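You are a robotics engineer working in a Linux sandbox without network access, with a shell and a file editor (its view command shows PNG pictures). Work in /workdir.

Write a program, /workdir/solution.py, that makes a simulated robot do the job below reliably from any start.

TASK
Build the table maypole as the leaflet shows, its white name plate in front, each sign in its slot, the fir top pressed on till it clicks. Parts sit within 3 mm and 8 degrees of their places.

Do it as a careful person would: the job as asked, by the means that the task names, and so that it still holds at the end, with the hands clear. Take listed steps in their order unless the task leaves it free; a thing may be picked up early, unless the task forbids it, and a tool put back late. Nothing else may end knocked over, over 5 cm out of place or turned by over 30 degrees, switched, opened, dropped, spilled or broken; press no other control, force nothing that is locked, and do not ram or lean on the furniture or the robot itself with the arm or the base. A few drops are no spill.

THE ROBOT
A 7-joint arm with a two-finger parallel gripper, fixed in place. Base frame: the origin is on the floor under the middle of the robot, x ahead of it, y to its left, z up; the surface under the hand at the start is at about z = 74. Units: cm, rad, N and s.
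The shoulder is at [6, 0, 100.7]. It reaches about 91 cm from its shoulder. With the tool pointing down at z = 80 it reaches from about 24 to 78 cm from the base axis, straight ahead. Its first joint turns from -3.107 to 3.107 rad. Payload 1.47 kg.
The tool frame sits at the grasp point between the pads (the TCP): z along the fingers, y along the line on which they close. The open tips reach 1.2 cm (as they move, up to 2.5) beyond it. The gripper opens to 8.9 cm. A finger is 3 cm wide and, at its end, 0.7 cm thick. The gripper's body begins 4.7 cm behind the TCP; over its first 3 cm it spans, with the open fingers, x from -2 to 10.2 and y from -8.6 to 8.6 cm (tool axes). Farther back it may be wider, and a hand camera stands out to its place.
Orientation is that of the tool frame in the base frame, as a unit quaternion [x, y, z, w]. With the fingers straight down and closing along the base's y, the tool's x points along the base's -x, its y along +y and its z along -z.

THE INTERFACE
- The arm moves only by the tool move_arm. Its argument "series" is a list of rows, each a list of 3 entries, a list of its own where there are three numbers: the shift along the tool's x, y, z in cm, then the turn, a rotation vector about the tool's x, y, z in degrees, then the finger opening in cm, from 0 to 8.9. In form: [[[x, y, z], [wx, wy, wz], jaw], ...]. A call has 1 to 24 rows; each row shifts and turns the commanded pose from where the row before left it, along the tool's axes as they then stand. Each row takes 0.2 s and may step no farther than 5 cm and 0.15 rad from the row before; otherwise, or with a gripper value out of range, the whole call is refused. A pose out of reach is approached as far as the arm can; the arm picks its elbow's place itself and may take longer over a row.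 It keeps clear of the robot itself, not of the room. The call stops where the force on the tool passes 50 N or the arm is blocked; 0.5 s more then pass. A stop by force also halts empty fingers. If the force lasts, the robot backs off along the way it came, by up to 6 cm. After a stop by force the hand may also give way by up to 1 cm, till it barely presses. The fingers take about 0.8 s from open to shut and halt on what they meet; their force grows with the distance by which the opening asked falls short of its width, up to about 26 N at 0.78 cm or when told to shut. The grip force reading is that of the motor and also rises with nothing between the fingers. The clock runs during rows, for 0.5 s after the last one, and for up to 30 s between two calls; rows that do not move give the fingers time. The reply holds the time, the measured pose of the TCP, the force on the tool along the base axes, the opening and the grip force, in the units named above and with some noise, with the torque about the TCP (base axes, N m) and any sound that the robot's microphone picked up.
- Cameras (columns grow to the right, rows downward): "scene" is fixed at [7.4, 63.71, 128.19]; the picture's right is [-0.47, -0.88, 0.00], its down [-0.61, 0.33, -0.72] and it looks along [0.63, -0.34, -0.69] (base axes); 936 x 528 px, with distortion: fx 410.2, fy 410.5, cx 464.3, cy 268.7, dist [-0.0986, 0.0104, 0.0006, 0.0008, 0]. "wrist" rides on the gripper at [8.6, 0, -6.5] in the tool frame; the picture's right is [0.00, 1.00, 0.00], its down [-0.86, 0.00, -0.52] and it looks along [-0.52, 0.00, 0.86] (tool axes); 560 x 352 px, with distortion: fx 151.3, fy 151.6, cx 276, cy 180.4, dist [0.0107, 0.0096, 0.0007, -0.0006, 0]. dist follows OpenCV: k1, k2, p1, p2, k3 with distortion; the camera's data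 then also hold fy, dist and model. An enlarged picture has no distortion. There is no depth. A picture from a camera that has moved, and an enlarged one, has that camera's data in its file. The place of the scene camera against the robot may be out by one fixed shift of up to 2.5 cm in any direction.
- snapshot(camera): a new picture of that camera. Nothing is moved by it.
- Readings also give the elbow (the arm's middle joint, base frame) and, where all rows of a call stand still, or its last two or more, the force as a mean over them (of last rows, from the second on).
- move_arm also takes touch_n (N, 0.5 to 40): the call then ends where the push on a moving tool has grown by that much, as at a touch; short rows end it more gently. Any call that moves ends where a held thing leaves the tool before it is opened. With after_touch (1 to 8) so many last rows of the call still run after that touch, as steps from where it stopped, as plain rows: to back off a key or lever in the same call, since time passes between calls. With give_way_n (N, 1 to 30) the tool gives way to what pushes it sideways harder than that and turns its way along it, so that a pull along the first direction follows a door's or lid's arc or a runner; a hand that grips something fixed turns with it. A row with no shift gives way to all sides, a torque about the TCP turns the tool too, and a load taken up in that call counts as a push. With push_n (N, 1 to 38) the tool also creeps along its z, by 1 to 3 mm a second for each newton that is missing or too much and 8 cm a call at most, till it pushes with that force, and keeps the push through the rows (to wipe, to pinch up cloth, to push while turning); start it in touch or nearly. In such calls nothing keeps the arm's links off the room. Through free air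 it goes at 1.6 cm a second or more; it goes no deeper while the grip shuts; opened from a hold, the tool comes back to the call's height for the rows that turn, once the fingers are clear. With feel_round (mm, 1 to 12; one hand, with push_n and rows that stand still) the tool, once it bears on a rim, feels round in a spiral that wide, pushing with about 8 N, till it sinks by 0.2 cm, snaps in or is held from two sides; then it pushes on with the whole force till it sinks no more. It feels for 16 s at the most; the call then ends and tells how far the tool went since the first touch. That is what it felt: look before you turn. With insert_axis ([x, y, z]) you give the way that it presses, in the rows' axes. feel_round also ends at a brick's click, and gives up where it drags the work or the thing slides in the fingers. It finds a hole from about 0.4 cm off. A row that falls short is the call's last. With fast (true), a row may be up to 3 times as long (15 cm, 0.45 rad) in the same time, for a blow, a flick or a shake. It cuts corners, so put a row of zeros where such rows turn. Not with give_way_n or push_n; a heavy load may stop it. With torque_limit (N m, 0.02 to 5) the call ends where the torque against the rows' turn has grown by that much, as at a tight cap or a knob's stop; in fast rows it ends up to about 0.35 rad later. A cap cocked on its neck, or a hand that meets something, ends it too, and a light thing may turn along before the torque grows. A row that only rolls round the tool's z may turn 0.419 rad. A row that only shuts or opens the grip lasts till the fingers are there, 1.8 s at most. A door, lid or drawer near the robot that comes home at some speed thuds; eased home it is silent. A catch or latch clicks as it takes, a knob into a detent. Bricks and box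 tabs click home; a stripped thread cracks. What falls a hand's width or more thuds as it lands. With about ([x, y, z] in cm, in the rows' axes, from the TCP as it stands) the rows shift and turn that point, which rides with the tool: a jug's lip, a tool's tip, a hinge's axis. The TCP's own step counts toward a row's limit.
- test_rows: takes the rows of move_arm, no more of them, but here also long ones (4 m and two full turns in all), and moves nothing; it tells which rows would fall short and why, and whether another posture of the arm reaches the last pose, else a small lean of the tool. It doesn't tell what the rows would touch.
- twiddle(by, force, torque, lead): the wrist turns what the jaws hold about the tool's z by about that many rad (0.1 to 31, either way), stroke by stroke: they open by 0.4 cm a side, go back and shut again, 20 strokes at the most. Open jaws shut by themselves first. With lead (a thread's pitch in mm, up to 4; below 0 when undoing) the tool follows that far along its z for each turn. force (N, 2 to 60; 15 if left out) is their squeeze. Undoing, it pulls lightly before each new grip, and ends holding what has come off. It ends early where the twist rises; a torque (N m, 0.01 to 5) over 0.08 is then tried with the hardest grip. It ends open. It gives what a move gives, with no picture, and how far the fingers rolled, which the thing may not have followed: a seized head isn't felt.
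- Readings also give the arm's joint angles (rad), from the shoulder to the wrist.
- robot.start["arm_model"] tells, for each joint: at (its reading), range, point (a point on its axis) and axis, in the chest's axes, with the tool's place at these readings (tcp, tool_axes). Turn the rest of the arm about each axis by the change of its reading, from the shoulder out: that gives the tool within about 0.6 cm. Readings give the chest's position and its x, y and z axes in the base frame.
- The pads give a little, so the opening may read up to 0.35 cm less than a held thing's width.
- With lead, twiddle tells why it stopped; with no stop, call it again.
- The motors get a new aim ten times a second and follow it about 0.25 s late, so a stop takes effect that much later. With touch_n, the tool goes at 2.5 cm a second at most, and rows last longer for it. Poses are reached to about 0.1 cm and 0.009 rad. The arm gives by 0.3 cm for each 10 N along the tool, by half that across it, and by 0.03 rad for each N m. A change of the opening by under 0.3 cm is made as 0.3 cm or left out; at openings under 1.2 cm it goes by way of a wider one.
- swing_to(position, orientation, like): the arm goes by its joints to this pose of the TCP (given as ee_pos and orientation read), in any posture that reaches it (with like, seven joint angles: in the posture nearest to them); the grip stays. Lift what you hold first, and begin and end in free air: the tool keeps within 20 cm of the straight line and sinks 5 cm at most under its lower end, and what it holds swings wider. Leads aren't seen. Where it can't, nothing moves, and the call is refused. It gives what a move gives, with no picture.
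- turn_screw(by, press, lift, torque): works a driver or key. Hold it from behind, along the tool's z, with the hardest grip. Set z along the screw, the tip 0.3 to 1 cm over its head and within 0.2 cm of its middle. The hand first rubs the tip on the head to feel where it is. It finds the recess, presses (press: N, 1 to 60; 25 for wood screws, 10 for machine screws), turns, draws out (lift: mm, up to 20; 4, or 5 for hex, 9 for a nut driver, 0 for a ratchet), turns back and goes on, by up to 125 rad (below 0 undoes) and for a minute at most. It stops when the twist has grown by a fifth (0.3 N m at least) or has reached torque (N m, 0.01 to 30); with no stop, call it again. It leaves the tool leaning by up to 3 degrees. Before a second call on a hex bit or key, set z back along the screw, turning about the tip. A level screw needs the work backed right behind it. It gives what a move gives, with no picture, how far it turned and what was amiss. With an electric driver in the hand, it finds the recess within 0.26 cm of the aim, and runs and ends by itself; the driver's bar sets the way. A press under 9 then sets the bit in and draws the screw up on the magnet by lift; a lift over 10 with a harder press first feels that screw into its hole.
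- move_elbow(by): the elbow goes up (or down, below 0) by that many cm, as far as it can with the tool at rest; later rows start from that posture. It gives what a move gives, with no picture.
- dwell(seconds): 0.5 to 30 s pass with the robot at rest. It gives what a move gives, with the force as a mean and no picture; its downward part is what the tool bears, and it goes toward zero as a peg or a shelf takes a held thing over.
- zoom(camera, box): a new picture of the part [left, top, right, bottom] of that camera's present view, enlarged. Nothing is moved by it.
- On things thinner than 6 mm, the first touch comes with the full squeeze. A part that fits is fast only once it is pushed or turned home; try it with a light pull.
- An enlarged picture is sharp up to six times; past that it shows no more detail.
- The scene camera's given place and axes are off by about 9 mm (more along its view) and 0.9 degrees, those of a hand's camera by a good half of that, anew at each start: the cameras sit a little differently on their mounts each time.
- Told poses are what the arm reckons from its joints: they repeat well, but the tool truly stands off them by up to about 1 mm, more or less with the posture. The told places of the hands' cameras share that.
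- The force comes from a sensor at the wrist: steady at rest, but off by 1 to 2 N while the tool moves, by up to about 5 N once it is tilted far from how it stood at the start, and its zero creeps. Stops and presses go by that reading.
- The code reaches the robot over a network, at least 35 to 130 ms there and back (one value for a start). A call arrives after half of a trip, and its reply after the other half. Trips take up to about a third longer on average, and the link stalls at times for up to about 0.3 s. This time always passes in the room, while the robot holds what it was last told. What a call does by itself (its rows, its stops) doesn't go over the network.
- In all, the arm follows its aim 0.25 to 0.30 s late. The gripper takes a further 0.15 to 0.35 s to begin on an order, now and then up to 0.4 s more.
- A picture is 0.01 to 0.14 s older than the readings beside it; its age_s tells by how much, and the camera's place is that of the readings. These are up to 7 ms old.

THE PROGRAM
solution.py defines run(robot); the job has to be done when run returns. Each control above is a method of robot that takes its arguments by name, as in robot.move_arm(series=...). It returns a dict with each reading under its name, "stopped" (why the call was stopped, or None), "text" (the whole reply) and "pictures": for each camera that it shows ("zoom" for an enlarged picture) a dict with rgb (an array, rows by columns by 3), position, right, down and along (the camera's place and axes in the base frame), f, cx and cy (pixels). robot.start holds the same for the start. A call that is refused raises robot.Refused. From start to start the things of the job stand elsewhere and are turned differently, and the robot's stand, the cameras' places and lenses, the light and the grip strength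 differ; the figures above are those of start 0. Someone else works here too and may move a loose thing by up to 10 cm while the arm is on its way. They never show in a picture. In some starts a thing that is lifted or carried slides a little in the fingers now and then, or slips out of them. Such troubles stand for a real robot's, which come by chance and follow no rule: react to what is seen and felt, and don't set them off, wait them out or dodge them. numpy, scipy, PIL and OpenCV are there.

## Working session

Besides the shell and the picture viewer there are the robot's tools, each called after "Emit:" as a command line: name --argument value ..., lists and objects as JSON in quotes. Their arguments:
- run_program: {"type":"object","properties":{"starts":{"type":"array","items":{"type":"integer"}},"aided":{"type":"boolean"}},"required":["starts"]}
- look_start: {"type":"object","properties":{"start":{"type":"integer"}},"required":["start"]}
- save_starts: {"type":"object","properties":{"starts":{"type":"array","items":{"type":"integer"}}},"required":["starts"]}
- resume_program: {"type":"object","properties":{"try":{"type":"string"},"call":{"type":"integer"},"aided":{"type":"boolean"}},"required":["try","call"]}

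Start 0 reads:
t: 0.0
ee_pos: [46.19, 26.75, 99.99]
orientation: [0.0, 1.0, -0.001, 0.0]
force: [0.0, 0.0, 0.0]
torque: [0.0, 0.0, 0.0]
grip_width: 8.88
grip_force: 0.1
joint angles: [0.428, 0.024, 0.162, 1.918, -0.005, 1.201, -2.55]
elbow: [11.0, 3.18, 129.89]
chest position: [-0.01, -0.0, 100.7]
chest axes: [[1.0, 0.0, 0.0], [0.0, 1.0, 0.0], [0.0, 0.0, 1.0]]
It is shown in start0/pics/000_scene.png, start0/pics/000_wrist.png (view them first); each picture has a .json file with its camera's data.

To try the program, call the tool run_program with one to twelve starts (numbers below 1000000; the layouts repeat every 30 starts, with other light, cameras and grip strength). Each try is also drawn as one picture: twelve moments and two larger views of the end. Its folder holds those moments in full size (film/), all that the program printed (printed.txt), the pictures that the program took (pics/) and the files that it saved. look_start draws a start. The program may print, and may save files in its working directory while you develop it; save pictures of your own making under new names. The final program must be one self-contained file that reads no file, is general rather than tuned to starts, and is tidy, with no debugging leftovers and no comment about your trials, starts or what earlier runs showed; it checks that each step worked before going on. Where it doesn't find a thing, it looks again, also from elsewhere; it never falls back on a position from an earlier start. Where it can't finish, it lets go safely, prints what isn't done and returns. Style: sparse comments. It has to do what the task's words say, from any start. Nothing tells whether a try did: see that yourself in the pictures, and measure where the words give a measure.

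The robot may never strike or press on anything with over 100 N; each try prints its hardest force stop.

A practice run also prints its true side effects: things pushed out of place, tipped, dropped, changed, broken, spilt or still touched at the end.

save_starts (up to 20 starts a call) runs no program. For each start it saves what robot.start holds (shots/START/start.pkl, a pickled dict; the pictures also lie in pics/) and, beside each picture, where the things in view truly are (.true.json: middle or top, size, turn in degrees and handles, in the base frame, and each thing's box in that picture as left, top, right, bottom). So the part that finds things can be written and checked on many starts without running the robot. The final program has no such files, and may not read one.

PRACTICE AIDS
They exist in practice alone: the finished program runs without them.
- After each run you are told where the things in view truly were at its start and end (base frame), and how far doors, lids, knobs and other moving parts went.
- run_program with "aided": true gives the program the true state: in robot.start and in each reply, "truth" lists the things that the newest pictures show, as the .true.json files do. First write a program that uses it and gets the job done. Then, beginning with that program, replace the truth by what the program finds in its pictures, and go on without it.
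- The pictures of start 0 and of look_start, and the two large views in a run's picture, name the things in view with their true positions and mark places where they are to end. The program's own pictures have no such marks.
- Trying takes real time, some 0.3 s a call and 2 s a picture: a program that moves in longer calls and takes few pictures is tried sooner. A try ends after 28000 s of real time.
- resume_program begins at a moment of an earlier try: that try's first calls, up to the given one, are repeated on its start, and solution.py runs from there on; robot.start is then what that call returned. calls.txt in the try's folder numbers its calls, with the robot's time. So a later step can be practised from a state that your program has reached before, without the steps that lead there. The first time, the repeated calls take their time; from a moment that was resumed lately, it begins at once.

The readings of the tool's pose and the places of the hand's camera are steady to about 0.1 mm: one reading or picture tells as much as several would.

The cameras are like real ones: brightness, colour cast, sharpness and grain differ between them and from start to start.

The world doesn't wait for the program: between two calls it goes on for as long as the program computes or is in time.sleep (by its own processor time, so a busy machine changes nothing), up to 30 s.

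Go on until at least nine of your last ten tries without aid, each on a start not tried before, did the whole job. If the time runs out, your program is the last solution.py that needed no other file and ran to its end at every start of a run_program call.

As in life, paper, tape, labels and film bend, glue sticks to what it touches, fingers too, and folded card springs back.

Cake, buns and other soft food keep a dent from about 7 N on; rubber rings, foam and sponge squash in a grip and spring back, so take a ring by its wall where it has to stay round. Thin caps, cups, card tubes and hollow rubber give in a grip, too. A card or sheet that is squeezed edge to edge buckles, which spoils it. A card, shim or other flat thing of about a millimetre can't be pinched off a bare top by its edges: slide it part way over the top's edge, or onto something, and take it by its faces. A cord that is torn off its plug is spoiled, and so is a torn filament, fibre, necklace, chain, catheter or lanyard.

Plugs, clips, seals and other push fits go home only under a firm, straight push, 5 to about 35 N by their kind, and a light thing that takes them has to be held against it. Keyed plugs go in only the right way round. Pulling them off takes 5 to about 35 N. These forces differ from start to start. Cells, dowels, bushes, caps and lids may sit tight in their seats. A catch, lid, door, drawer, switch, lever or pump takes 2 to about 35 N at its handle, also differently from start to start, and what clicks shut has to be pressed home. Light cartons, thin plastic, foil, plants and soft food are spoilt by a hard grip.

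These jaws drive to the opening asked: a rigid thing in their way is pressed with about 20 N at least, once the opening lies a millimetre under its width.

```bash
cd /workdir; ls -laR . | head -50; cat start0/pics/*.json; nproc; free -g; python3 -c "import cv2, scipy, numpy; print(cv2.__version__, scipy.__version__, numpy.__version__)"
```

```text
.:
total 16
drwxr-xr-x  4 agent agent 4096 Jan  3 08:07 .
drwxr-xr-x 22 root  root  4096 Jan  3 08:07 ..
drwxr-xr-x  2 agent agent 4096 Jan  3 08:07 pics
drwxr-xr-x  3 agent agent 4096 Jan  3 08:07 start0

./pics:
total 8
drwxr-xr-x 2 agent agent 4096 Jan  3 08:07 .
drwxr-xr-x 4 agent agent 4096 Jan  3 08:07 ..

./start0:
total 12
drwxr-xr-x 3 agent agent 4096 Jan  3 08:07 .
drwxr-xr-x 4 agent agent 4096 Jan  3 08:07 ..
drwxr-xr-x 2 agent agent 4096 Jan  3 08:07 pics

./start0/pics:
total 1088
drwxr-xr-x 2 agent agent   4096 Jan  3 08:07 .
drwxr-xr-x 3 agent agent   4096 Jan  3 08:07 ..
-rw-r--r-- 1 agent agent    271 Jan  1  1970 000_scene.json
-rw-r--r-- 1 agent agent 778167 Jan  1  1970 000_scene.png
-rw-r--r-- 1 agent agent    269 Jan  1  1970 000_wrist.json
-rw-r--r-- 1 agent agent 318901 Jan  1  1970 000_wrist.png
{"position": [7.4, 63.71, 128.19], "right": [-0.4749, -0.88, 0.0], "down": [-0.6101, 0.3293, -0.7207], "along": [0.6342, -0.3423, -0.6932], "f": 410.2, "cx": 464.3, "cy": 268.7, "fy": 410.5, "dist": [-0.0986, 0.0104, 0.0006, 0.0008, 0], "model": "radial", "age_s": 0.069}{"position": [37.47, 26.84, 106.31], "right": [0.0, 1.0, -0.0007], "down": [0.8562, 0.0004, 0.5166], "along": [0.5166, -0.0006, -0.8562], "f": 151.3, "cx": 276.0, "cy": 180.4, "fy": 151.6, "dist": [0.0107, 0.0096, 0.0007, -0.0006, 0], "model": "radial", "age_s": 0.018}2
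               total        used        free      shared  buff/cache   available
Mem:               3           0           3           0           0           3
Swap:              0           0           0
4.12.0 1.16.1 2.3.5
```

View /workdir/start0/pics/000_scene.png

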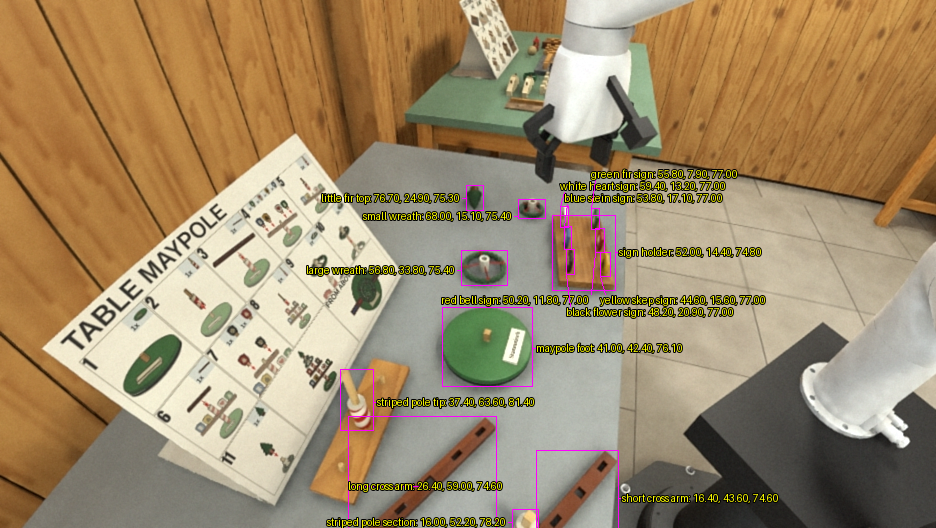

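View /workdir/start0/pics/000_wrist.png

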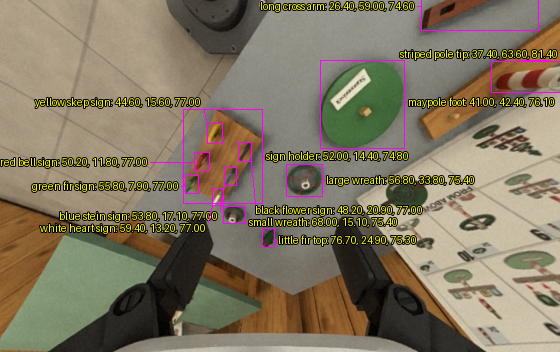

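Emit:
save_starts --starts '[0,1,2,3,4,5,6,7,8,9,10,11,12,13,14,15,16,17,18,19]'

```text
shots/0: start.pkl, pics/000_scene.true.json, pics/000_wrist.true.json
shots/1: start.pkl, pics/000_scene.true.json, pics/000_wrist.true.json
shots/2: start.pkl, pics/000_scene.true.json, pics/000_wrist.true.json
shots/3: start.pkl, pics/000_scene.true.json, pics/000_wrist.true.json
shots/4: start.pkl, pics/000_scene.true.json, pics/000_wrist.true.json
shots/5: start.pkl, pics/000_scene.true.json, pics/000_wrist.true.json
shots/6: start.pkl, pics/000_scene.true.json, pics/000_wrist.true.json
shots/7: start.pkl, pics/000_scene.true.json, pics/000_wrist.true.json
shots/8: start.pkl, pics/000_scene.true.json, pics/000_wrist.true.json
shots/9: start.pkl, pics/000_scene.true.json, pics/000_wrist.true.json
shots/10: start.pkl, pics/000_scene.true.json, pics/000_wrist.true.json
shots/11: start.pkl, pics/000_scene.true.json, pics/000_wrist.true.json
shots/12: start.pkl, pics/000_scene.true.json, pics/000_wrist.true.json
shots/13: start.pkl, pics/000_scene.true.json, pics/000_wrist.true.json
shots/14: start.pkl, pics/000_scene.true.json, pics/000_wrist.true.json
shots/15: start.pkl, pics/000_scene.true.json, pics/000_wrist.true.json
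shots/16: start.pkl, pics/000_scene.true.json, pics/000_wrist.true.json
shots/17: start.pkl, pics/000_scene.true.json, pics/000_wrist.true.json
shots/18: start.pkl, pics/000_scene.true.json, pics/000_wrist.true.json
shots/19: start.pkl, pics/000_scene.true.json, pics/000_wrist.true.json
```

Emit:
look_start --start 1

```text
t: 0.0
ee_pos: [1.71, 36.81, 104.34]
orientation: [0.0, 1.0, 0.0, 0.0]
force: [0.0, 0.0, 0.0]
torque: [0.0, 0.0, 0.0]
grip_width: 8.87
grip_force: 0.0
joint angles: [1.655, -0.368, 0.026, 2.187, 0.01, 1.323, -1.464]
elbow: [6.28, -5.62, 129.89]
chest position: [-0.01, -0.01, 100.72]
chest axes: [[1.0, 0.0002, 0.0], [-0.0002, 1.0, 0.0], [0.0, 0.0, 1.0]]
pictures: runs/002_start1/pics/000_scene.png, runs/002_start1/pics/000_wrist.png
```

Emit:
save_starts --starts '[20,21,22,23,24,25,26,27,28,29]'

```text
shots/20: start.pkl, pics/000_scene.true.json, pics/000_wrist.true.json
shots/21: start.pkl, pics/000_scene.true.json, pics/000_wrist.true.json
shots/22: start.pkl, pics/000_scene.true.json, pics/000_wrist.true.json
shots/23: start.pkl, pics/000_scene.true.json, pics/000_wrist.true.json
shots/24: start.pkl, pics/000_scene.true.json, pics/000_wrist.true.json
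shots/25: start.pkl, pics/000_scene.true.json, pics/000_wrist.true.json
shots/26: start.pkl, pics/000_scene.true.json, pics/000_wrist.true.json
shots/27: start.pkl, pics/000_scene.true.json, pics/000_wrist.true.json
shots/28: start.pkl, pics/000_scene.true.json, pics/000_wrist.true.json
shots/29: start.pkl, pics/000_scene.true.json, pics/000_wrist.true.json
```

```bash
cd /workdir; ls -R shots/0 runs; cat shots/0/pics/000_scene.true.json; echo; cat shots/0/pics/000_wrist.true.json; python3 -c "
import pickle
d=pickle.load(open('shots/0/start.pkl','rb'))
for k,v in d.items():
    if k=='pictures':
        for c,p in v.items(): print(c,{a:(b if a!='rgb' else b.shape) for a,b in p.items()})
    else: print(k,v)
"
```

```text
runs:
002_start1

runs/002_start1:
pics

runs/002_start1/pics:
000_scene.json
000_scene.png
000_wrist.json
000_wrist.png

shots/0:
pics
start.pkl

shots/0/pics:
000_scene.json
000_scene.png
000_scene.true.json
000_wrist.json
000_wrist.png
000_wrist.true.json
{"time_s": 0.0, "things": [{"name": "long cross arm", "centre": [26.4, 59.0, 74.6], "size": [22.0, 2.0, 1.2], "yaw": 107.0, "tilt": 0, "foot_top_z": [74.0, 75.2], "box": [348, 416, 496, 560]}, {"name": "striped pole section", "centre": [16.0, 52.2, 78.2], "size": [2.2, 2.2, 8.5], "yaw": 22.0, "tilt": 0, "foot_top_z": [74.0, 82.5], "box": [512, 509, 538, 547]}, {"name": "short cross arm", "centre": [16.4, 43.6, 74.6], "size": [13.2, 2.0, 1.2], "yaw": -76.0, "tilt": 0, "foot_top_z": [74.0, 75.2], "box": [536, 450, 618, 543]}, {"name": "striped pole tip", "centre": [37.4, 63.6, 81.4], "size": [2.2, 2.2, 12.5], "yaw": -43.0, "tilt": 0, "foot_top_z": [75.2, 87.7], "box": [340, 369, 373, 430]}, {"name": "blue stein sign", "centre": [53.8, 17.1, 77.0], "size": [3.4, 0.6, 5.0], "yaw": -34.0, "tilt": 0, "foot_top_z":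 [74.5, 79.5], "box": [564, 226, 571, 249]}, {"name": "yellow skep sign", "centre": [44.6, 15.6, 77.0], "size": [3.4, 0.6, 5.0], "yaw": -34.0, "tilt": 0, "foot_top_z": [74.5, 79.5], "box": [600, 252, 610, 276]}, {"name": "white heart sign", "centre": [59.4, 13.2, 77.0], "size": [3.4, 0.6, 5.0], "yaw": -34.0, "tilt": 0, "foot_top_z": [74.5, 79.5], "box": [560, 206, 568, 227]}, {"name": "green fir sign", "centre": [55.8, 7.9, 77.0], "size": [3.4, 0.6, 5.0], "yaw": -34.0, "tilt": 0, "foot_top_z": [74.5, 79.5], "box": [591, 208, 599, 229]}, {"name": "red bell sign", "centre": [50.2, 11.8, 77.0], "size": [3.4, 0.6, 5.0], "yaw": -34.0, "tilt": 0, "foot_top_z": [74.5, 79.5], "box": [595, 228, 604, 252]}, {"name": "black flower sign", "centre": [48.2, 20.9, 77.0], "size": [3.4, 0.6, 5.0], "yaw": -34.0, "tilt": 0, "foot_top_z": [74.5, 79.5], "box": [566, 249, 574, 274]}, {"name": "large wreath", "centre": [56.8, 33.8, 75.4], "size": [8.4, 8.0, 2.8], "yaw": -154.0, "tilt": 0, "foot_top_z": [74.0, 76.8], "box": [461, 250, 507, 285]}, {"name": "small wreath", "centre": [68.0, 15.1, 75.4], "size": [5.6, 5.3, 2.8], "yaw": -121.0, "tilt": 0, "foot_top_z": [74.0, 76.8], "box": [518, 199, 545, 218]}, {"name": "little fir top", "centre": [76.7, 24.9, 75.3], "size": [3.6, 3.6, 5.7], "yaw": 128.0, "tilt": 113, "foot_top_z": [72.3, 78.3], "box": [466, 185, 483, 210]}, {"name": "sign holder", "centre": [52.0, 14.4, 74.8], "size": [20.0, 10.0, 1.6], "yaw": -34.0, "tilt": 0, "foot_top_z": [74.0, 75.6], "box": [552, 215, 615, 290]}, {"name": "maypole foot", "centre": [41.0, 42.4, 76.1], "size": [14.0, 14.0, 4.2], "yaw": -45.0, "tilt": 0, "foot_top_z": [74.0, 78.2], "box": [442, 307, 532, 386]}]}
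{"time_s": 0.0, "things": [{"name": "long cross arm", "centre": [26.4, 59.0, 74.6], "size": [22.0, 2.0, 1.2], "yaw": 107.0, "tilt": 0, "foot_top_z": [74.0, 75.2], "box": [421, -23, 538, 30]}, {"name": "striped pole section", "centre": [16.0, 52.2, 78.2], "size": [2.2, 2.2, 8.5], "yaw": 22.0, "tilt": 0, "foot_top_z": [74.0, 82.5]}, {"name": "short cross arm", "centre": [16.4, 43.6, 74.6], "size": [13.2, 2.0, 1.2], "yaw": -76.0, "tilt": 0, "foot_top_z": [74.0, 75.2]}, {"name": "striped pole tip", "centre": [37.4, 63.6, 81.4], "size": [2.2, 2.2, 12.5], "yaw": -43.0, "tilt": 0, "foot_top_z": [75.2, 87.7], "box": [491, 61, 607, 92]}, {"name": "blue stein sign", "centre": [53.8, 17.1, 77.0], "size": [3.4, 0.6, 5.0], "yaw": -34.0, "tilt": 0, "foot_top_z": [74.5, 79.5], "box": [224, 167, 236, 185]}, {"name": "yellow skep sign", "centre": [44.6, 15.6, 77.0], "size": [3.4, 0.6, 5.0], "yaw": -34.0, "tilt": 0, "foot_top_z": [74.5, 79.5], "box": [207, 123, 222, 143]}, {"name": "white heart sign", "centre": [59.4, 13.2, 77.0], "size": [3.4, 0.6, 5.0], "yaw": -34.0, "tilt": 0, "foot_top_z": [74.5, 79.5], "box": [212, 188, 223, 205]}, {"name": "green fir sign", "centre": [55.8, 7.9, 77.0], "size": [3.4, 0.6, 5.0], "yaw": -34.0, "tilt": 0, "foot_top_z": [74.5, 79.5], "box": [185, 175, 198, 193]}, {"name": "red bell sign", "centre": [50.2, 11.8, 77.0], "size": [3.4, 0.6, 5.0], "yaw": -34.0, "tilt": 0, "foot_top_z": [74.5, 79.5], "box": [194, 152, 209, 170]}, {"name": "black flower sign", "centre": [48.2, 20.9, 77.0], "size": [3.4, 0.6, 5.0], "yaw": -34.0, "tilt": 0, "foot_top_z": [74.5, 79.5], "box": [238, 142, 251, 161]}, {"name": "large wreath", "centre": [56.8, 33.8, 75.4], "size": [8.4, 8.0, 2.8], "yaw": -154.0, "tilt": 0, "foot_top_z": [74.0, 76.8], "box": [286, 164, 322, 196]}, {"name":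 "small wreath", "centre": [68.0, 15.1, 75.4], "size": [5.6, 5.3, 2.8], "yaw": -121.0, "tilt": 0, "foot_top_z": [74.0, 76.8], "box": [223, 206, 245, 223]}, {"name": "little fir top", "centre": [76.7, 24.9, 75.3], "size": [3.6, 3.6, 5.7], "yaw": 128.0, "tilt": 113, "foot_top_z": [72.3, 78.3], "box": [262, 228, 274, 247]}, {"name": "sign holder", "centre": [52.0, 14.4, 74.8], "size": [20.0, 10.0, 1.6], "yaw": -34.0, "tilt": 0, "foot_top_z": [74.0, 75.6], "box": [183, 109, 262, 203]}, {"name": "maypole foot", "centre": [41.0, 42.4, 76.1], "size": [14.0, 14.0, 4.2], "yaw": -45.0, "tilt": 0, "foot_top_z": [74.0, 78.2], "box": [320, 60, 404, 148]}]}stopped None
text t: 0.0
ee_pos: [46.19, 26.75, 99.99]
orientation: [0.0, 1.0, -0.001, 0.0]
force: [0.0, 0.0, 0.0]
torque: [0.0, 0.0, 0.0]
grip_width: 8.88
grip_force: 0.1
joint angles: [0.428, 0.024, 0.162, 1.918, -0.005, 1.201, -2.55]
elbow: [11.0, 3.18, 129.89]
chest position: [-0.01, -0.0, 100.7]
chest axes: [[1.0, 0.0, 0.0], [0.0, 1.0, 0.0], [0.0, 0.0, 1.0]]
t 0.0
ee_pos [46.19, 26.75, 99.99]
orientation [0.0, 1.0, -0.001, 0.0]
force [0.0, 0.0, 0.0]
torque [0.0, 0.0, 0.0]
grip_width 8.88
grip_force 0.1
joint angles [0.428, 0.024, 0.162, 1.918, -0.005, 1.201, -2.55]
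elbow [11.0, 3.18, 129.89]
chest position [-0.01, -0.0, 100.7]
chest axes [[1.0, 0.0, 0.0], [0.0, 1.0, 0.0], [0.0, 0.0, 1.0]]
scene {'position': array([  7.4 ,  63.71, 128.19]), 'right': array([-0.4749, -0.88  ,  0.    ]), 'down': array([-0.6101,  0.3293, -0.7207]), 'along': array([ 0.6342, -0.3423, -0.6932]), 'f': 410.2, 'cx': 464.3, 'cy': 268.7, 'fy': 410.5, 'dist': array([-0.0986,  0.0104,  0.0006,  0.0008,  0.    ]), 'model': 'radial', 'age_s': 0.069, 'rgb': (528, 936, 3)}
wrist {'position': array([ 37.47,  26.84, 106.31]), 'right': array([ 0.e+00,  1.e+00, -7.e-04]), 'down': array([8.562e-01, 4.000e-04, 5.166e-01]), 'along': array([ 5.166e-01, -6.000e-04, -8.562e-01]), 'f': 151.3, 'cx': 276.0, 'cy': 180.4, 'fy': 151.6, 'dist': array([ 0.0107,  0.0096,  0.0007, -0.0006,  0.    ]), 'model': 'radial', 'age_s': 0.018, 'rgb': (352, 560, 3)}
arm_model {'at': [0.42708, 0.02461, 0.16232, 1.91724, -0.00541, 1.20061, -2.54993], 'range': [[-3.05433, 3.05433], [-2.02458, 2.05949], [-3.05433, 3.05433], [-0.05236, 3.15905], [-3.05433, 3.05433], [-1.65806, 3.10669], [-3.05433, 3.05433]], 'point': [[6.0, 0.0, 0.0], [6.0, 0.0, 0.0], [6.66, 0.3, 29.29], [11.02, 3.22, 29.16], [39.88, 22.54, 23.97], [39.88, 22.54, 23.97], [46.19, 26.77, 14.27]], 'axis': [[0.0, 0.0, 1.0], [-0.4142, 0.9102, 0.0], [0.0225, 0.0102, 0.9997], [-0.5559, 0.8313, 0.004], [0.774, 0.5193, -0.3624], [-0.5575, 0.8302, -0.001], [0.0, -0.0012, -1.0]], 'slides': [False, False, False, False, False, False, False], 'tcp': [46.19, 26.75, -0.71], 'tool_axes': [[-1.0, 0.0003, 0.0], [0.0003, 1.0, -0.0012], [0.0, -0.0012, -1.0]]}
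```

View /workdir/runs/002_start1/pics/000_scene.png

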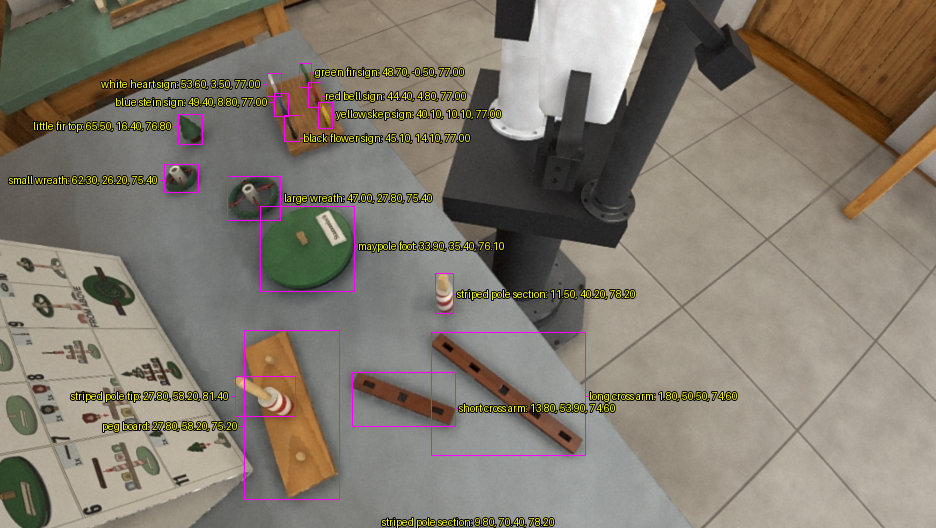

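View /workdir/runs/002_start1/pics/000_wrist.png

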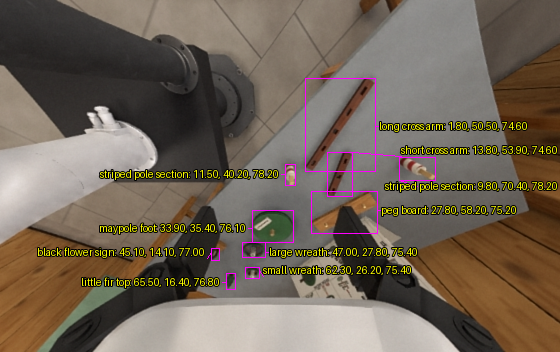

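```bash
cd /workdir; mkdir -p dev; cat > dev/survey.py <<'E'
import json,pickle,numpy as np,cv2
for s in range(30):
    d=pickle.load(open(f'shots/{s}/start.pkl','rb'))
    th={}
    for c in('scene','wrist'):
        for t in json.load(open(f'shots/{s}/pics/000_{c}.true.json'))['things']:
            th[(t['name'],tuple(t['centre']))]=t
    print('==',s,d['ee_pos'],d['pictures']['scene']['position'],d['chest position'], d['joint angles'])
    print('; '.join(f"{t['name'].replace(' sign','').replace('striped ','')} {t['centre'][0]:.0f},{t['centre'][1]:.0f},{t['centre'][2]:.1f} y{t['yaw']:.0f}"+(f" T{t['tilt']}" if t['tilt'] else '') for k,t in sorted(th.items())))
for k in range(5):
    ims=[cv2.cvtColor(pickle.load(open(f'shots/{s}/start.pkl','rb'))['pictures']['scene']['rgb'],cv2.COLOR_RGB2BGR) for s in range(6*k,6*k+6)]
    cv2.imwrite(f'dev/m{k}.png',np.vstack([np.hstack(ims[i:i+2]) for i in (0,2,4)]))
E
python3 dev/survey.py
```

```text
== 0 [46.19, 26.75, 99.99] [  7.4   63.71 128.19] [-0.01, -0.0, 100.7] [0.428, 0.024, 0.162, 1.918, -0.005, 1.201, -2.55]
black flower 48,21,77.0 y-34; blue stein 54,17,77.0 y-34; green fir 56,8,77.0 y-34; large wreath 57,34,75.4 y-154; little fir top 77,25,75.3 y128 T113; long cross arm 26,59,74.6 y107; maypole foot 41,42,76.1 y-45; red bell 50,12,77.0 y-34; short cross arm 16,44,74.6 y-76; sign holder 52,14,74.8 y-34; small wreath 68,15,75.4 y-121; pole section 16,52,78.2 y22; pole tip 37,64,81.4 y-43; white heart 59,13,77.0 y-34; yellow skep 45,16,77.0 y-34
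== 1 [1.71, 36.81, 104.34] [  5.35  63.23 127.49] [-0.01, -0.01, 100.72] [1.655, -0.368, 0.026, 2.187, 0.01, 1.323, -1.464]
black flower 45,14,77.0 y-51; blue stein 49,9,77.0 y-51; green fir 49,-0,77.0 y-51; large wreath 47,28,75.4 y-87; little fir top 66,16,76.8 y-15; long cross arm 2,50,74.6 y153; maypole foot 34,35,76.1 y-45; peg board 28,58,75.2 y-51; red bell 44,5,77.0 y-51; short cross arm 14,54,74.6 y-8; small wreath 62,26,75.4 y-89; pole section 10,70,78.2 y-20; pole section 12,40,78.2 y-98; pole tip 28,58,81.4 y-51; white heart 54,4,77.0 y-51; yellow skep 40,10,77.0 y-51
== 2 [22.17, 41.07, 105.66] [ 39.66 -47.45 144.05] [-0.02, 0.0, 100.68] [1.175, -0.133, 0.019, 1.929, 0.002, 1.342, -1.948]
black flower 53,22,77.0 y-51; blue stein 57,16,77.0 y-51; green fir 57,7,77.0 y-51; large wreath 36,27,75.4 y-149; little fir top 68,8,75.3 y140 T113; long cross arm 19,45,74.6 y-24; maypole foot 41,42,76.1 y-45; peg board 36,66,75.2 y-44; red bell 52,12,77.0 y-51; short cross arm 27,61,74.6 y157; small wreath 64,29,75.4 y-70; pole section 13,69,78.2 y130; pole section 23,44,79.4 y123; pole tip 36,66,81.4 y-44; white heart 62,11,77.0 y-51; yellow skep 48,18,77.0 y-51
== 3 [4.61, 37.93, 102.12] [ 21.58  63.82 143.24] [0.0, -0.0, 100.71] [1.609, -0.332, -0.002, 2.22, -0.002, 1.255, -1.534]
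black flower 40,24,77.0 y-44; blue stein 45,20,77.0 y-44; green fir 46,10,77.0 y-44; large wreath 54,34,75.4 y-143; little fir top 71,24,75.3 y8 T113; long cross arm 24,34,74.6 y-43; maypole foot 38,39,76.1 y-45; peg board 25,55,75.2 y-65; red bell 41,15,77.0 y-44; short cross arm 6,53,74.6 y-39; small wreath 69,8,75.4 y110; pole section 8,62,78.2 y158; pole section 12,53,78.2 y-109; pole tip 25,55,81.4 y-65; white heart 50,15,77.0 y-44; yellow skep 36,20,77.0 y-44
== 4 [38.87, 33.07, 99.79] [  6.93  64.5  127.6 ] [-0.0, -0.01, 100.7] [0.745, -0.03, 0.042, 1.986, 0.002, 1.185, -2.354]
black flower 49,32,77.0 y-71; blue stein 51,25,77.0 y-71; green fir 48,17,77.0 y-71; large wreath 76,27,75.4 y49; little fir top 63,17,75.3 y29 T113; long cross arm 10,44,74.6 y-46; maypole foot 34,42,76.1 y-45; red bell 45,23,77.0 y-71; short cross arm 23,48,74.6 y-130; sign holder 48,24,74.8 y-71; small wreath 39,14,75.4 y-114; pole section 11,43,79.4 y61; pole section 27,58,78.2 y163; pole tip 24,70,81.4 y-59; white heart 54,19,77.0 y-71; yellow skep 43,30,77.0 y-71
== 5 [8.45, 45.06, 107.32] [ 22.75  48.72 143.34] [0.01, -0.0, 100.7] [1.501, -0.094, 0.014, 1.841, 0.002, 1.395, -1.627]
black flower 43,26,77.0 y-18; blue stein 50,24,77.0 y-18; green fir 54,16,77.0 y-18; large wreath 43,55,75.4 y136; little fir top 64,36,76.8 y-18; long cross arm 27,76,74.6 y-43; maypole foot 30,46,76.1 y-45; peg board 21,64,75.2 y-26; red bell 48,18,77.0 y-18; short cross arm 9,48,74.6 y106; small wreath 26,28,75.4 y46; pole section 13,54,78.2 y4; pole section 18,43,78.2 y87; pole tip 21,64,81.4 y-26; white heart 56,22,77.0 y-18; yellow skep 41,20,77.0 y-18
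== 6 [44.62, -12.51, 99.09] [  4.86  62.93 143.65] [-0.01, 0.0, 100.69] [-1.827, -0.864, 1.143, 2.15, 0.766, 1.477, 2.182]
black flower 44,20,77.0 y-110; blue stein 41,14,77.0 y-110; green fir 33,10,77.0 y-110; large wreath 57,18,75.4 y163; little fir top 58,8,76.8 y-54; long cross arm 38,66,74.6 y-55; red bell 35,16,77.0 y-110; short cross arm 39,46,74.6 y-171; sign holder 38,15,74.8 y-110; small wreath 75,-9,75.4 y145; pole section 61,34,78.2 y-107; white heart 39,8,77.0 y-110; yellow skep 38,23,77.0 y-110
== 7 [21.6, 45.08, 99.71] [ 38.56  64.12 143.43] [-0.01, -0.0, 100.71] [1.201, 0.005, 0.037, 1.948, 0.0, 1.189, -1.904]
black flower 58,34,77.0 y-77; blue stein 59,27,77.0 y-77; green fir 54,19,77.0 y-77; large wreath 85,33,75.4 y-14; little fir top 75,22,76.8 y-30; long cross arm 10,60,74.6 y69; maypole foot 41,42,76.1 y-45; peg board 24,70,75.2 y-39; red bell 53,26,77.0 y-77; short cross arm 25,50,74.6 y58; small wreath 60,45,75.4 y-171; pole section 13,49,78.2 y-144; pole section 33,73,78.2 y-89; pole tip 24,70,81.4 y-39; white heart 61,21,77.0 y-77; yellow skep 52,33,77.0 y-77
== 8 [44.36, 29.72, 104.72] [  6.59 -47.79 144.19] [0.0, 0.01, 100.68] [0.618, 0.019, 0.042, 1.787, -0.002, 1.333, -2.482]
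black flower 50,11,77.0 y-93; blue stein 49,4,77.0 y-93; green fir 42,-2,77.0 y-93; large wreath 59,10,75.4 y163; little fir top 56,-6,76.8 y-65; long cross arm 40,54,74.6 y63; maypole foot 49,26,76.1 y-90; red bell 43,4,77.0 y-93; short cross arm 63,28,74.6 y-111; sign holder 46,4,74.8 y-93; small wreath 73,-6,75.4 y159; pole section 62,19,78.2 y42; pole section 66,50,78.2 y-164; pole tip 54,57,81.4 y-78; white heart 49,-3,77.0 y-93; yellow skep 43,11,77.0 y-93
== 9 [15.35, 33.38, 106.79] [ 38.93 -46.81 129.1 ] [-0.0, 0.01, 100.7] [1.314, -0.45, -0.014, 2.183, -0.005, 1.408, -1.84]
black flower 42,23,77.0 y-51; blue stein 46,18,77.0 y-51; green fir 45,8,77.0 y-51; large wreath 54,34,75.4 y-80; little fir top 71,32,75.3 y154 T113; long cross arm 26,36,74.6 y-48; maypole foot 38,39,76.1 y-45; red bell 41,14,77.0 y-51; short cross arm 13,60,74.6 y167; small wreath 63,3,75.4 y179; pole section 17,75,78.2 y-39; pole section 29,70,78.2 y80; pole tip 25,65,81.4 y-45; white heart 50,12,77.0 y-51; yellow skep 37,19,77.0 y-51
== 10 [45.35, 28.25, 99.92] [ 40.03  63.36 127.4 ] [0.01, 0.01, 100.7] [0.541, 0.03, 0.082, 1.915, -0.002, 1.199, -2.519]
black flower 61,20,77.0 y-53; blue stein 65,15,77.0 y-53; green fir 64,5,77.0 y-53; large wreath 56,40,75.4 y-99; little fir top 68,23,76.8 y-23; long cross arm 12,45,74.6 y114; maypole foot 41,35,76.1 y-45; red bell 60,11,77.0 y-53; short cross arm 33,49,74.6 y87; sign holder 62,13,74.8 y-53; small wreath 80,15,75.4 y111; pole section 6,45,75.1 y107 T90; pole section 18,68,78.2 y-81; pole tip 34,63,81.4 y-46; white heart 69,9,77.0 y-53; yellow skep 56,16,77.0 y-53
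== 11 [47.34, 24.64, 99.24] [ 22.81 -47.99 143.71] [-0.0, 0.01, 100.69] [0.433, 0.024, 0.105, 1.939, -0.003, 1.18, -2.602]
black flower 52,16,77.0 y-28; blue stein 58,12,77.0 y-28; green fir 61,4,77.0 y-28; large wreath 58,39,75.4 y-135; little fir top 69,0,76.8 y-27; long cross arm 10,54,74.6 y131; maypole foot 41,35,76.1 y-45; red bell 55,7,77.0 y-28; short cross arm 40,54,74.6 y42; sign holder 57,10,74.8 y-28; small wreath 67,21,75.4 y3; pole section 21,38,78.2 y-175; pole section 30,71,78.2 y73; pole tip 25,58,81.4 y-20; white heart 64,9,77.0 y-28; yellow skep 49,10,77.0 y-28
== 12 [45.45, 8.79, 105.92] [  6.62  49.55 127.43] [-0.01, -0.01, 100.72] [1.625, -0.686, -1.03, 2.004, -0.574, 1.541, -2.409]
black flower 47,25,77.0 y-50; blue stein 51,20,77.0 y-50; green fir 50,11,77.0 y-50; large wreath 59,29,75.4 y125; little fir top 78,21,76.8 y-73; long cross arm 8,50,74.6 y-47; maypole foot 34,35,76.1 y-45; red bell 46,16,77.0 y-50; short cross arm 17,51,74.6 y-29; sign holder 49,18,74.8 y-50; small wreath 45,45,75.4 y-13; pole section 2,50,78.2 y164; pole section 10,48,79.4 y-6; pole tip 25,64,81.4 y-56; white heart 56,15,77.0 y-50; yellow skep 42,21,77.0 y-50
== 13 [18.07, 32.5, 106.09] [ 40.04  63.85 143.21] [-0.01, -0.01, 100.69] [1.237, -0.45, -0.017, 2.203, -0.007, 1.388, -1.916]
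black flower 44,40,77.0 y-31; blue stein 50,36,77.0 y-31; green fir 52,27,77.0 y-31; large wreath 56,47,75.4 y-83; little fir top 70,26,75.3 y-37 T113; long cross arm 17,56,74.6 y118; maypole foot 38,53,76.1 y-45; red bell 46,31,77.0 y-31; short cross arm 20,66,74.6 y114; sign holder 48,34,74.8 y-31; small wreath 64,17,75.4 y-135; pole section 9,78,78.2 y144; pole section 29,66,78.2 y109; pole tip 24,82,81.4 y-32; white heart 56,33,77.0 y-31; yellow skep 40,34,77.0 y-31
== 14 [30.96, 23.95, 99.94] [  5.29  63.63 143.3 ] [0.02, 0.01, 100.71] [0.805, -0.442, -0.035, 2.372, -0.016, 1.211, -2.363]
black flower 36,28,77.0 y-19; blue stein 43,25,77.0 y-19; green fir 47,17,77.0 y-19; large wreath 42,48,75.4 y-158; little fir top 60,25,76.8 y-49; long cross arm 13,38,74.6 y151; maypole foot 30,39,76.1 y-45; red bell 41,19,77.0 y-19; short cross arm 19,50,74.6 y-82; sign holder 42,22,74.8 y-19; small wreath 61,10,75.4 y-130; pole section 10,76,78.2 y-144; pole section 31,64,78.2 y-168; pole tip 19,66,81.4 y-46; white heart 49,23,77.0 y-19; yellow skep 34,22,77.0 y-19
== 15 [39.89, 18.9, 108.65] [ 21.7   63.19 127.51] [-0.02, 0.01, 100.71] [1.295, -0.398, -0.632, 2.005, -0.232, 1.464, -2.412]
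black flower 36,27,77.0 y-27; blue stein 42,24,77.0 y-27; green fir 45,15,77.0 y-27; large wreath 56,37,75.4 y-129; little fir top 64,25,76.8 y-70; long cross arm -1,62,74.6 y-102; maypole foot 27,42,76.1 y-45; red bell 39,18,77.0 y-27; short cross arm 13,48,74.6 y-123; sign holder 41,21,74.8 y-27; small wreath 55,10,75.4 y-133; pole section 5,48,78.2 y28; pole tip 19,64,81.4 y-37; white heart 48,21,77.0 y-27; yellow skep 33,21,77.0 y-27
== 16 [46.37, -1.33, 98.33] [ 22.44  48.75 143.27] [0.0, 0.01, 100.7] [1.477, 1.082, -2.009, 2.15, 0.929, 1.627, 2.337]
black flower 54,29,77.0 y-52; blue stein 58,23,77.0 y-52; green fir 57,14,77.0 y-52; large wreath 58,42,75.4 y156; little fir top 68,28,76.8 y-18; long cross arm 10,52,74.6 y131; red bell 53,19,77.0 y-52; short cross arm 30,62,74.6 y101; sign holder 56,21,74.8 y-52; small wreath 81,23,75.4 y57; pole section 18,50,78.2 y-139; pole section 32,37,78.2 y-160; pole tip 36,73,81.4 y-34; white heart 62,18,77.0 y-52; yellow skep 49,25,77.0 y-52
== 17 [46.43, 25.57, 107.5] [  6.24  49.79 127.25] [0.0, -0.02, 100.69] [0.56, -0.002, 0.003, 1.733, -0.002, 1.41, -2.576]
black flower 46,27,77.0 y-48; blue stein 50,22,77.0 y-48; green fir 50,13,77.0 y-48; large wreath 58,29,75.4 y-12; little fir top 70,30,76.8 y-74; long cross arm 5,57,74.6 y141; maypole foot 30,46,76.1 y-45; red bell 45,18,77.0 y-48; short cross arm 12,80,74.6 y-59; sign holder 48,20,74.8 y-48; small wreath 76,24,75.4 y-179; pole section -1,59,78.2 y7; pole section 4,50,78.2 y-151; pole tip 15,62,81.4 y-62; white heart 54,17,77.0 y-48; yellow skep 41,23,77.0 y-48
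== 18 [11.28, 38.42, 100.55] [ 21.71  63.71 143.27] [-0.01, 0.02, 100.7] [1.428, -0.297, 0.005, 2.234, 0.002, 1.206, -1.707]
black flower 50,18,77.0 y-44; blue stein 54,14,77.0 y-44; green fir 55,4,77.0 y-44; large wreath 56,31,75.4 y84; little fir top 68,27,75.3 y11 T113; long cross arm 8,50,74.6 y-26; maypole foot 38,39,76.1 y-45; peg board 24,61,75.2 y-63; red bell 50,9,77.0 y-44; short cross arm 36,62,74.6 y-41; small wreath 35,24,75.4 y-22; pole section 6,45,75.1 y154 T90; pole section 18,40,78.2 y165; pole tip 24,61,81.4 y-63; white heart 59,9,77.0 y-44; yellow skep 45,14,77.0 y-44
== 19 [18.16, 35.29, 102.3] [ 20.32 -47.17 144.96] [-0.01, -0.0, 100.7] [1.255, -0.356, -0.012, 2.236, -0.009, 1.262, -1.901]
black flower 47,30,77.0 y-45; blue stein 51,26,77.0 y-45; green fir 52,16,77.0 y-45; large wreath 54,47,75.4 y-139; little fir top 63,30,75.3 y-85 T113; long cross arm 23,34,74.6 y144; maypole foot 30,46,76.1 y-45; red bell 47,21,77.0 y-45; short cross arm 7,54,74.6 y-60; sign holder 49,23,74.8 y-45; small wreath 36,19,75.4 y11; pole section 21,52,78.2 y152; pole section 28,72,78.2 y-70; pole tip 20,69,81.4 y-47; white heart 56,21,77.0 y-45; yellow skep 42,26,77.0 y-45
== 20 [42.25, 15.4, 107.29] [  6.5   48.34 127.77] [-0.02, 0.01, 100.7] [1.494, -0.496, -0.853, 2.018, -0.37, 1.473, -2.4]
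black flower 51,25,77.0 y-25; blue stein 57,22,77.0 y-25; green fir 61,14,77.0 y-25; large wreath 67,38,75.4 y-107; little fir top 82,13,76.8 y-19; long cross arm 23,39,74.6 y151; maypole foot 44,39,76.1 y-45; red bell 55,17,77.0 y-25; short cross arm 32,75,74.6 y-52; sign holder 56,20,74.8 y-25; small wreath 74,10,75.4 y19; pole section 26,61,78.2 y-170; pole section 38,48,78.2 y71; pole tip 32,65,81.4 y-44; white heart 63,20,77.0 y-25; yellow skep 48,20,77.0 y-25
== 21 [46.22, 22.67, 100.95] [ 21.95  49.32 127.09] [0.01, 0.01, 100.7] [0.511, -0.054, 0.002, 1.981, 0.0, 1.211, -2.627]
black flower 53,23,77.0 y-36; blue stein 59,19,77.0 y-36; green fir 60,10,77.0 y-36; large wreath 58,40,75.4 y-69; little fir top 75,34,76.8 y-27; long cross arm 6,60,74.6 y-17; maypole foot 41,42,76.1 y-45; red bell 55,14,77.0 y-36; short cross arm 29,50,74.6 y5; sign holder 57,16,74.8 y-36; small wreath 80,20,75.4 y-83; pole section 14,67,78.2 y9; pole section 41,60,78.2 y-168; pole tip 29,69,81.4 y-58; white heart 64,15,77.0 y-36; yellow skep 49,18,77.0 y-36
== 22 [31.99, 38.89, 104.31] [ 38.34 -62.96 144.09] [-0.0, 0.01, 100.71] [0.967, -0.04, 0.014, 1.868, 0.0, 1.314, -2.161]
black flower 50,28,77.0 y-44; blue stein 55,23,77.0 y-44; green fir 55,14,77.0 y-44; large wreath 60,40,75.4 y48; little fir top 61,28,76.8 y-74; long cross arm 27,56,74.6 y45; maypole foot 41,50,76.1 y-45; red bell 50,19,77.0 y-44; short cross arm 12,61,74.6 y-62; sign holder 52,21,74.8 y-44; small wreath 48,38,75.4 y-33; pole section 14,60,79.4 y34; pole section 30,67,75.1 y32 T90; pole tip 33,75,81.4 y-52; white heart 60,18,77.0 y-44; yellow skep 45,23,77.0 y-44
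== 23 [-6.03, 35.63, 100.54] [  5.69  63.79 127.3 ] [-0.0, -0.01, 100.7] [1.878, -0.339, 0.016, 2.271, 0.005, 1.21, -1.25]
black flower 49,34,77.0 y-76; blue stein 50,28,77.0 y-76; green fir 46,20,77.0 y-76; large wreath 25,31,75.4 y-16; little fir top 63,34,75.3 y18 T112; long cross arm 18,49,74.6 y36; red bell 44,26,77.0 y-76; short cross arm 14,67,74.6 y-50; small wreath 50,46,75.4 y-107; pole section 6,58,78.2 y35; pole section 25,79,78.2 y-153; pole tip 26,64,81.4 y-44; white heart 52,21,77.0 y-76; yellow skep 43,33,77.0 y-76
== 24 [31.36, 26.97, 101.55] [ 23.99 -62.39 144.94] [0.0, -0.02, 100.69] [0.791, -0.363, 0.021, 2.262, 0.009, 1.243, -2.334]
black flower 53,14,77.0 y-43; blue stein 58,9,77.0 y-43; green fir 58,-0,77.0 y-43; large wreath 61,29,75.4 y-94; little fir top 72,13,75.3 y-38 T113; long cross arm 28,38,74.6 y53; maypole foot 41,35,76.1 y-45; red bell 53,4,77.0 y-43; short cross arm 17,45,74.6 y49; sign holder 55,7,74.8 y-43; small wreath 38,17,75.4 y45; pole section 21,41,78.2 y-86; pole section 46,45,78.2 y121; pole tip 23,64,81.4 y-60; white heart 63,4,77.0 y-43; yellow skep 48,9,77.0 y-43
== 25 [45.29, -9.79, 98.17] [  5.82  62.03 128.62] [-0.01, 0.0, 100.7] [-1.765, -0.883, 1.155, 2.173, 0.792, 1.468, 2.238]
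black flower 52,-6,77.0 y-111; blue stein 49,-12,77.0 y-111; green fir 41,-16,77.0 y-111; large wreath 68,-2,75.4 y79; little fir top 68,-26,76.8 y-70; long cross arm 40,40,74.6 y87; maypole foot 49,16,76.1 y-90; red bell 43,-10,77.0 y-111; short cross arm 46,48,74.6 y-78; sign holder 46,-11,74.8 y-111; small wreath 78,-19,75.4 y57; pole section 32,37,78.2 y23; pole section 60,53,78.2 y38; pole tip 56,46,81.4 y-85; white heart 47,-19,77.0 y-111; yellow skep 46,-4,77.0 y-111
== 26 [46.5, 8.98, 98.87] [ 22.07  63.25 143.47] [0.0, -0.01, 100.68] [1.616, -0.634, -1.154, 2.152, -0.592, 1.325, -2.431]
black flower 39,30,77.0 y-37; blue stein 44,26,77.0 y-37; green fir 46,17,77.0 y-37; large wreath 67,18,75.4 y25; little fir top 70,28,76.8 y-43; long cross arm 9,52,74.6 y-34; red bell 41,21,77.0 y-37; short cross arm 16,64,74.6 y-39; sign holder 42,23,74.8 y-37; small wreath 54,41,75.4 y-32; pole section 12,60,78.2 y-12; pole section 20,68,78.2 y-82; white heart 50,22,77.0 y-37; yellow skep 35,25,77.0 y-37
== 27 [12.44, 48.23, 106.78] [ 39.49 -61.98 128.59] [0.0, 0.01, 100.71] [1.419, 0.024, 0.017, 1.723, 0.0, 1.395, -1.703]
black flower 55,30,77.0 y-55; blue stein 59,24,77.0 y-55; green fir 58,15,77.0 y-55; large wreath 66,36,75.4 y53; little fir top 77,32,75.3 y23 T113; long cross arm 16,62,74.6 y139; maypole foot 38,46,76.1 y-45; peg board 28,65,75.2 y-30; red bell 54,20,77.0 y-55; short cross arm 29,35,74.6 y174; small wreath 46,14,75.4 y-46; pole section 34,74,78.2 y-128; pole section 50,50,78.2 y92; pole tip 28,65,81.4 y-30; white heart 63,18,77.0 y-55; yellow skep 50,26,77.0 y-55
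== 28 [40.67, 6.01, 104.82] [  6.63  48.74 127.64] [-0.01, -0.0, 100.69] [1.442, -0.834, -0.869, 2.182, -0.602, 1.578, -2.377]
black flower 48,10,77.0 y-19; blue stein 55,8,77.0 y-19; green fir 59,-1,77.0 y-19; large wreath 46,45,75.4 y-159; little fir top 79,12,76.8 y-62; long cross arm 15,41,74.6 y-28; maypole foot 38,32,76.1 y-45; red bell 52,2,77.0 y-19; short cross arm 18,49,74.6 y-33; sign holder 54,4,74.8 y-19; small wreath 52,27,75.4 y-166; pole section 15,61,78.2 y-5; pole section 30,68,78.2 y-153; pole tip 30,54,81.4 y-25; white heart 61,5,77.0 y-19; yellow skep 46,4,77.0 y-19
== 29 [45.45, 8.76, 100.49] [ 21.84  63.16 127.51] [-0.02, 0.01, 100.71] [1.637, -0.733, -1.103, 2.14, -0.648, 1.424, -2.368]
black flower 47,20,77.0 y-45; blue stein 52,15,77.0 y-45; green fir 52,6,77.0 y-45; large wreath 46,-1,75.4 y-151; little fir top 67,12,76.8 y-68; long cross arm 15,43,74.6 y91; maypole foot 34,35,76.1 y-45; red bell 47,10,77.0 y-45; short cross arm 1,64,74.6 y-67; sign holder 50,13,74.8 y-45; small wreath 51,29,75.4 y-30; pole section 18,67,78.2 y139; pole section 39,44,78.2 y144; pole tip 23,56,81.4 y-49; white heart 57,10,77.0 y-45; yellow skep 42,15,77.0 y-45
```

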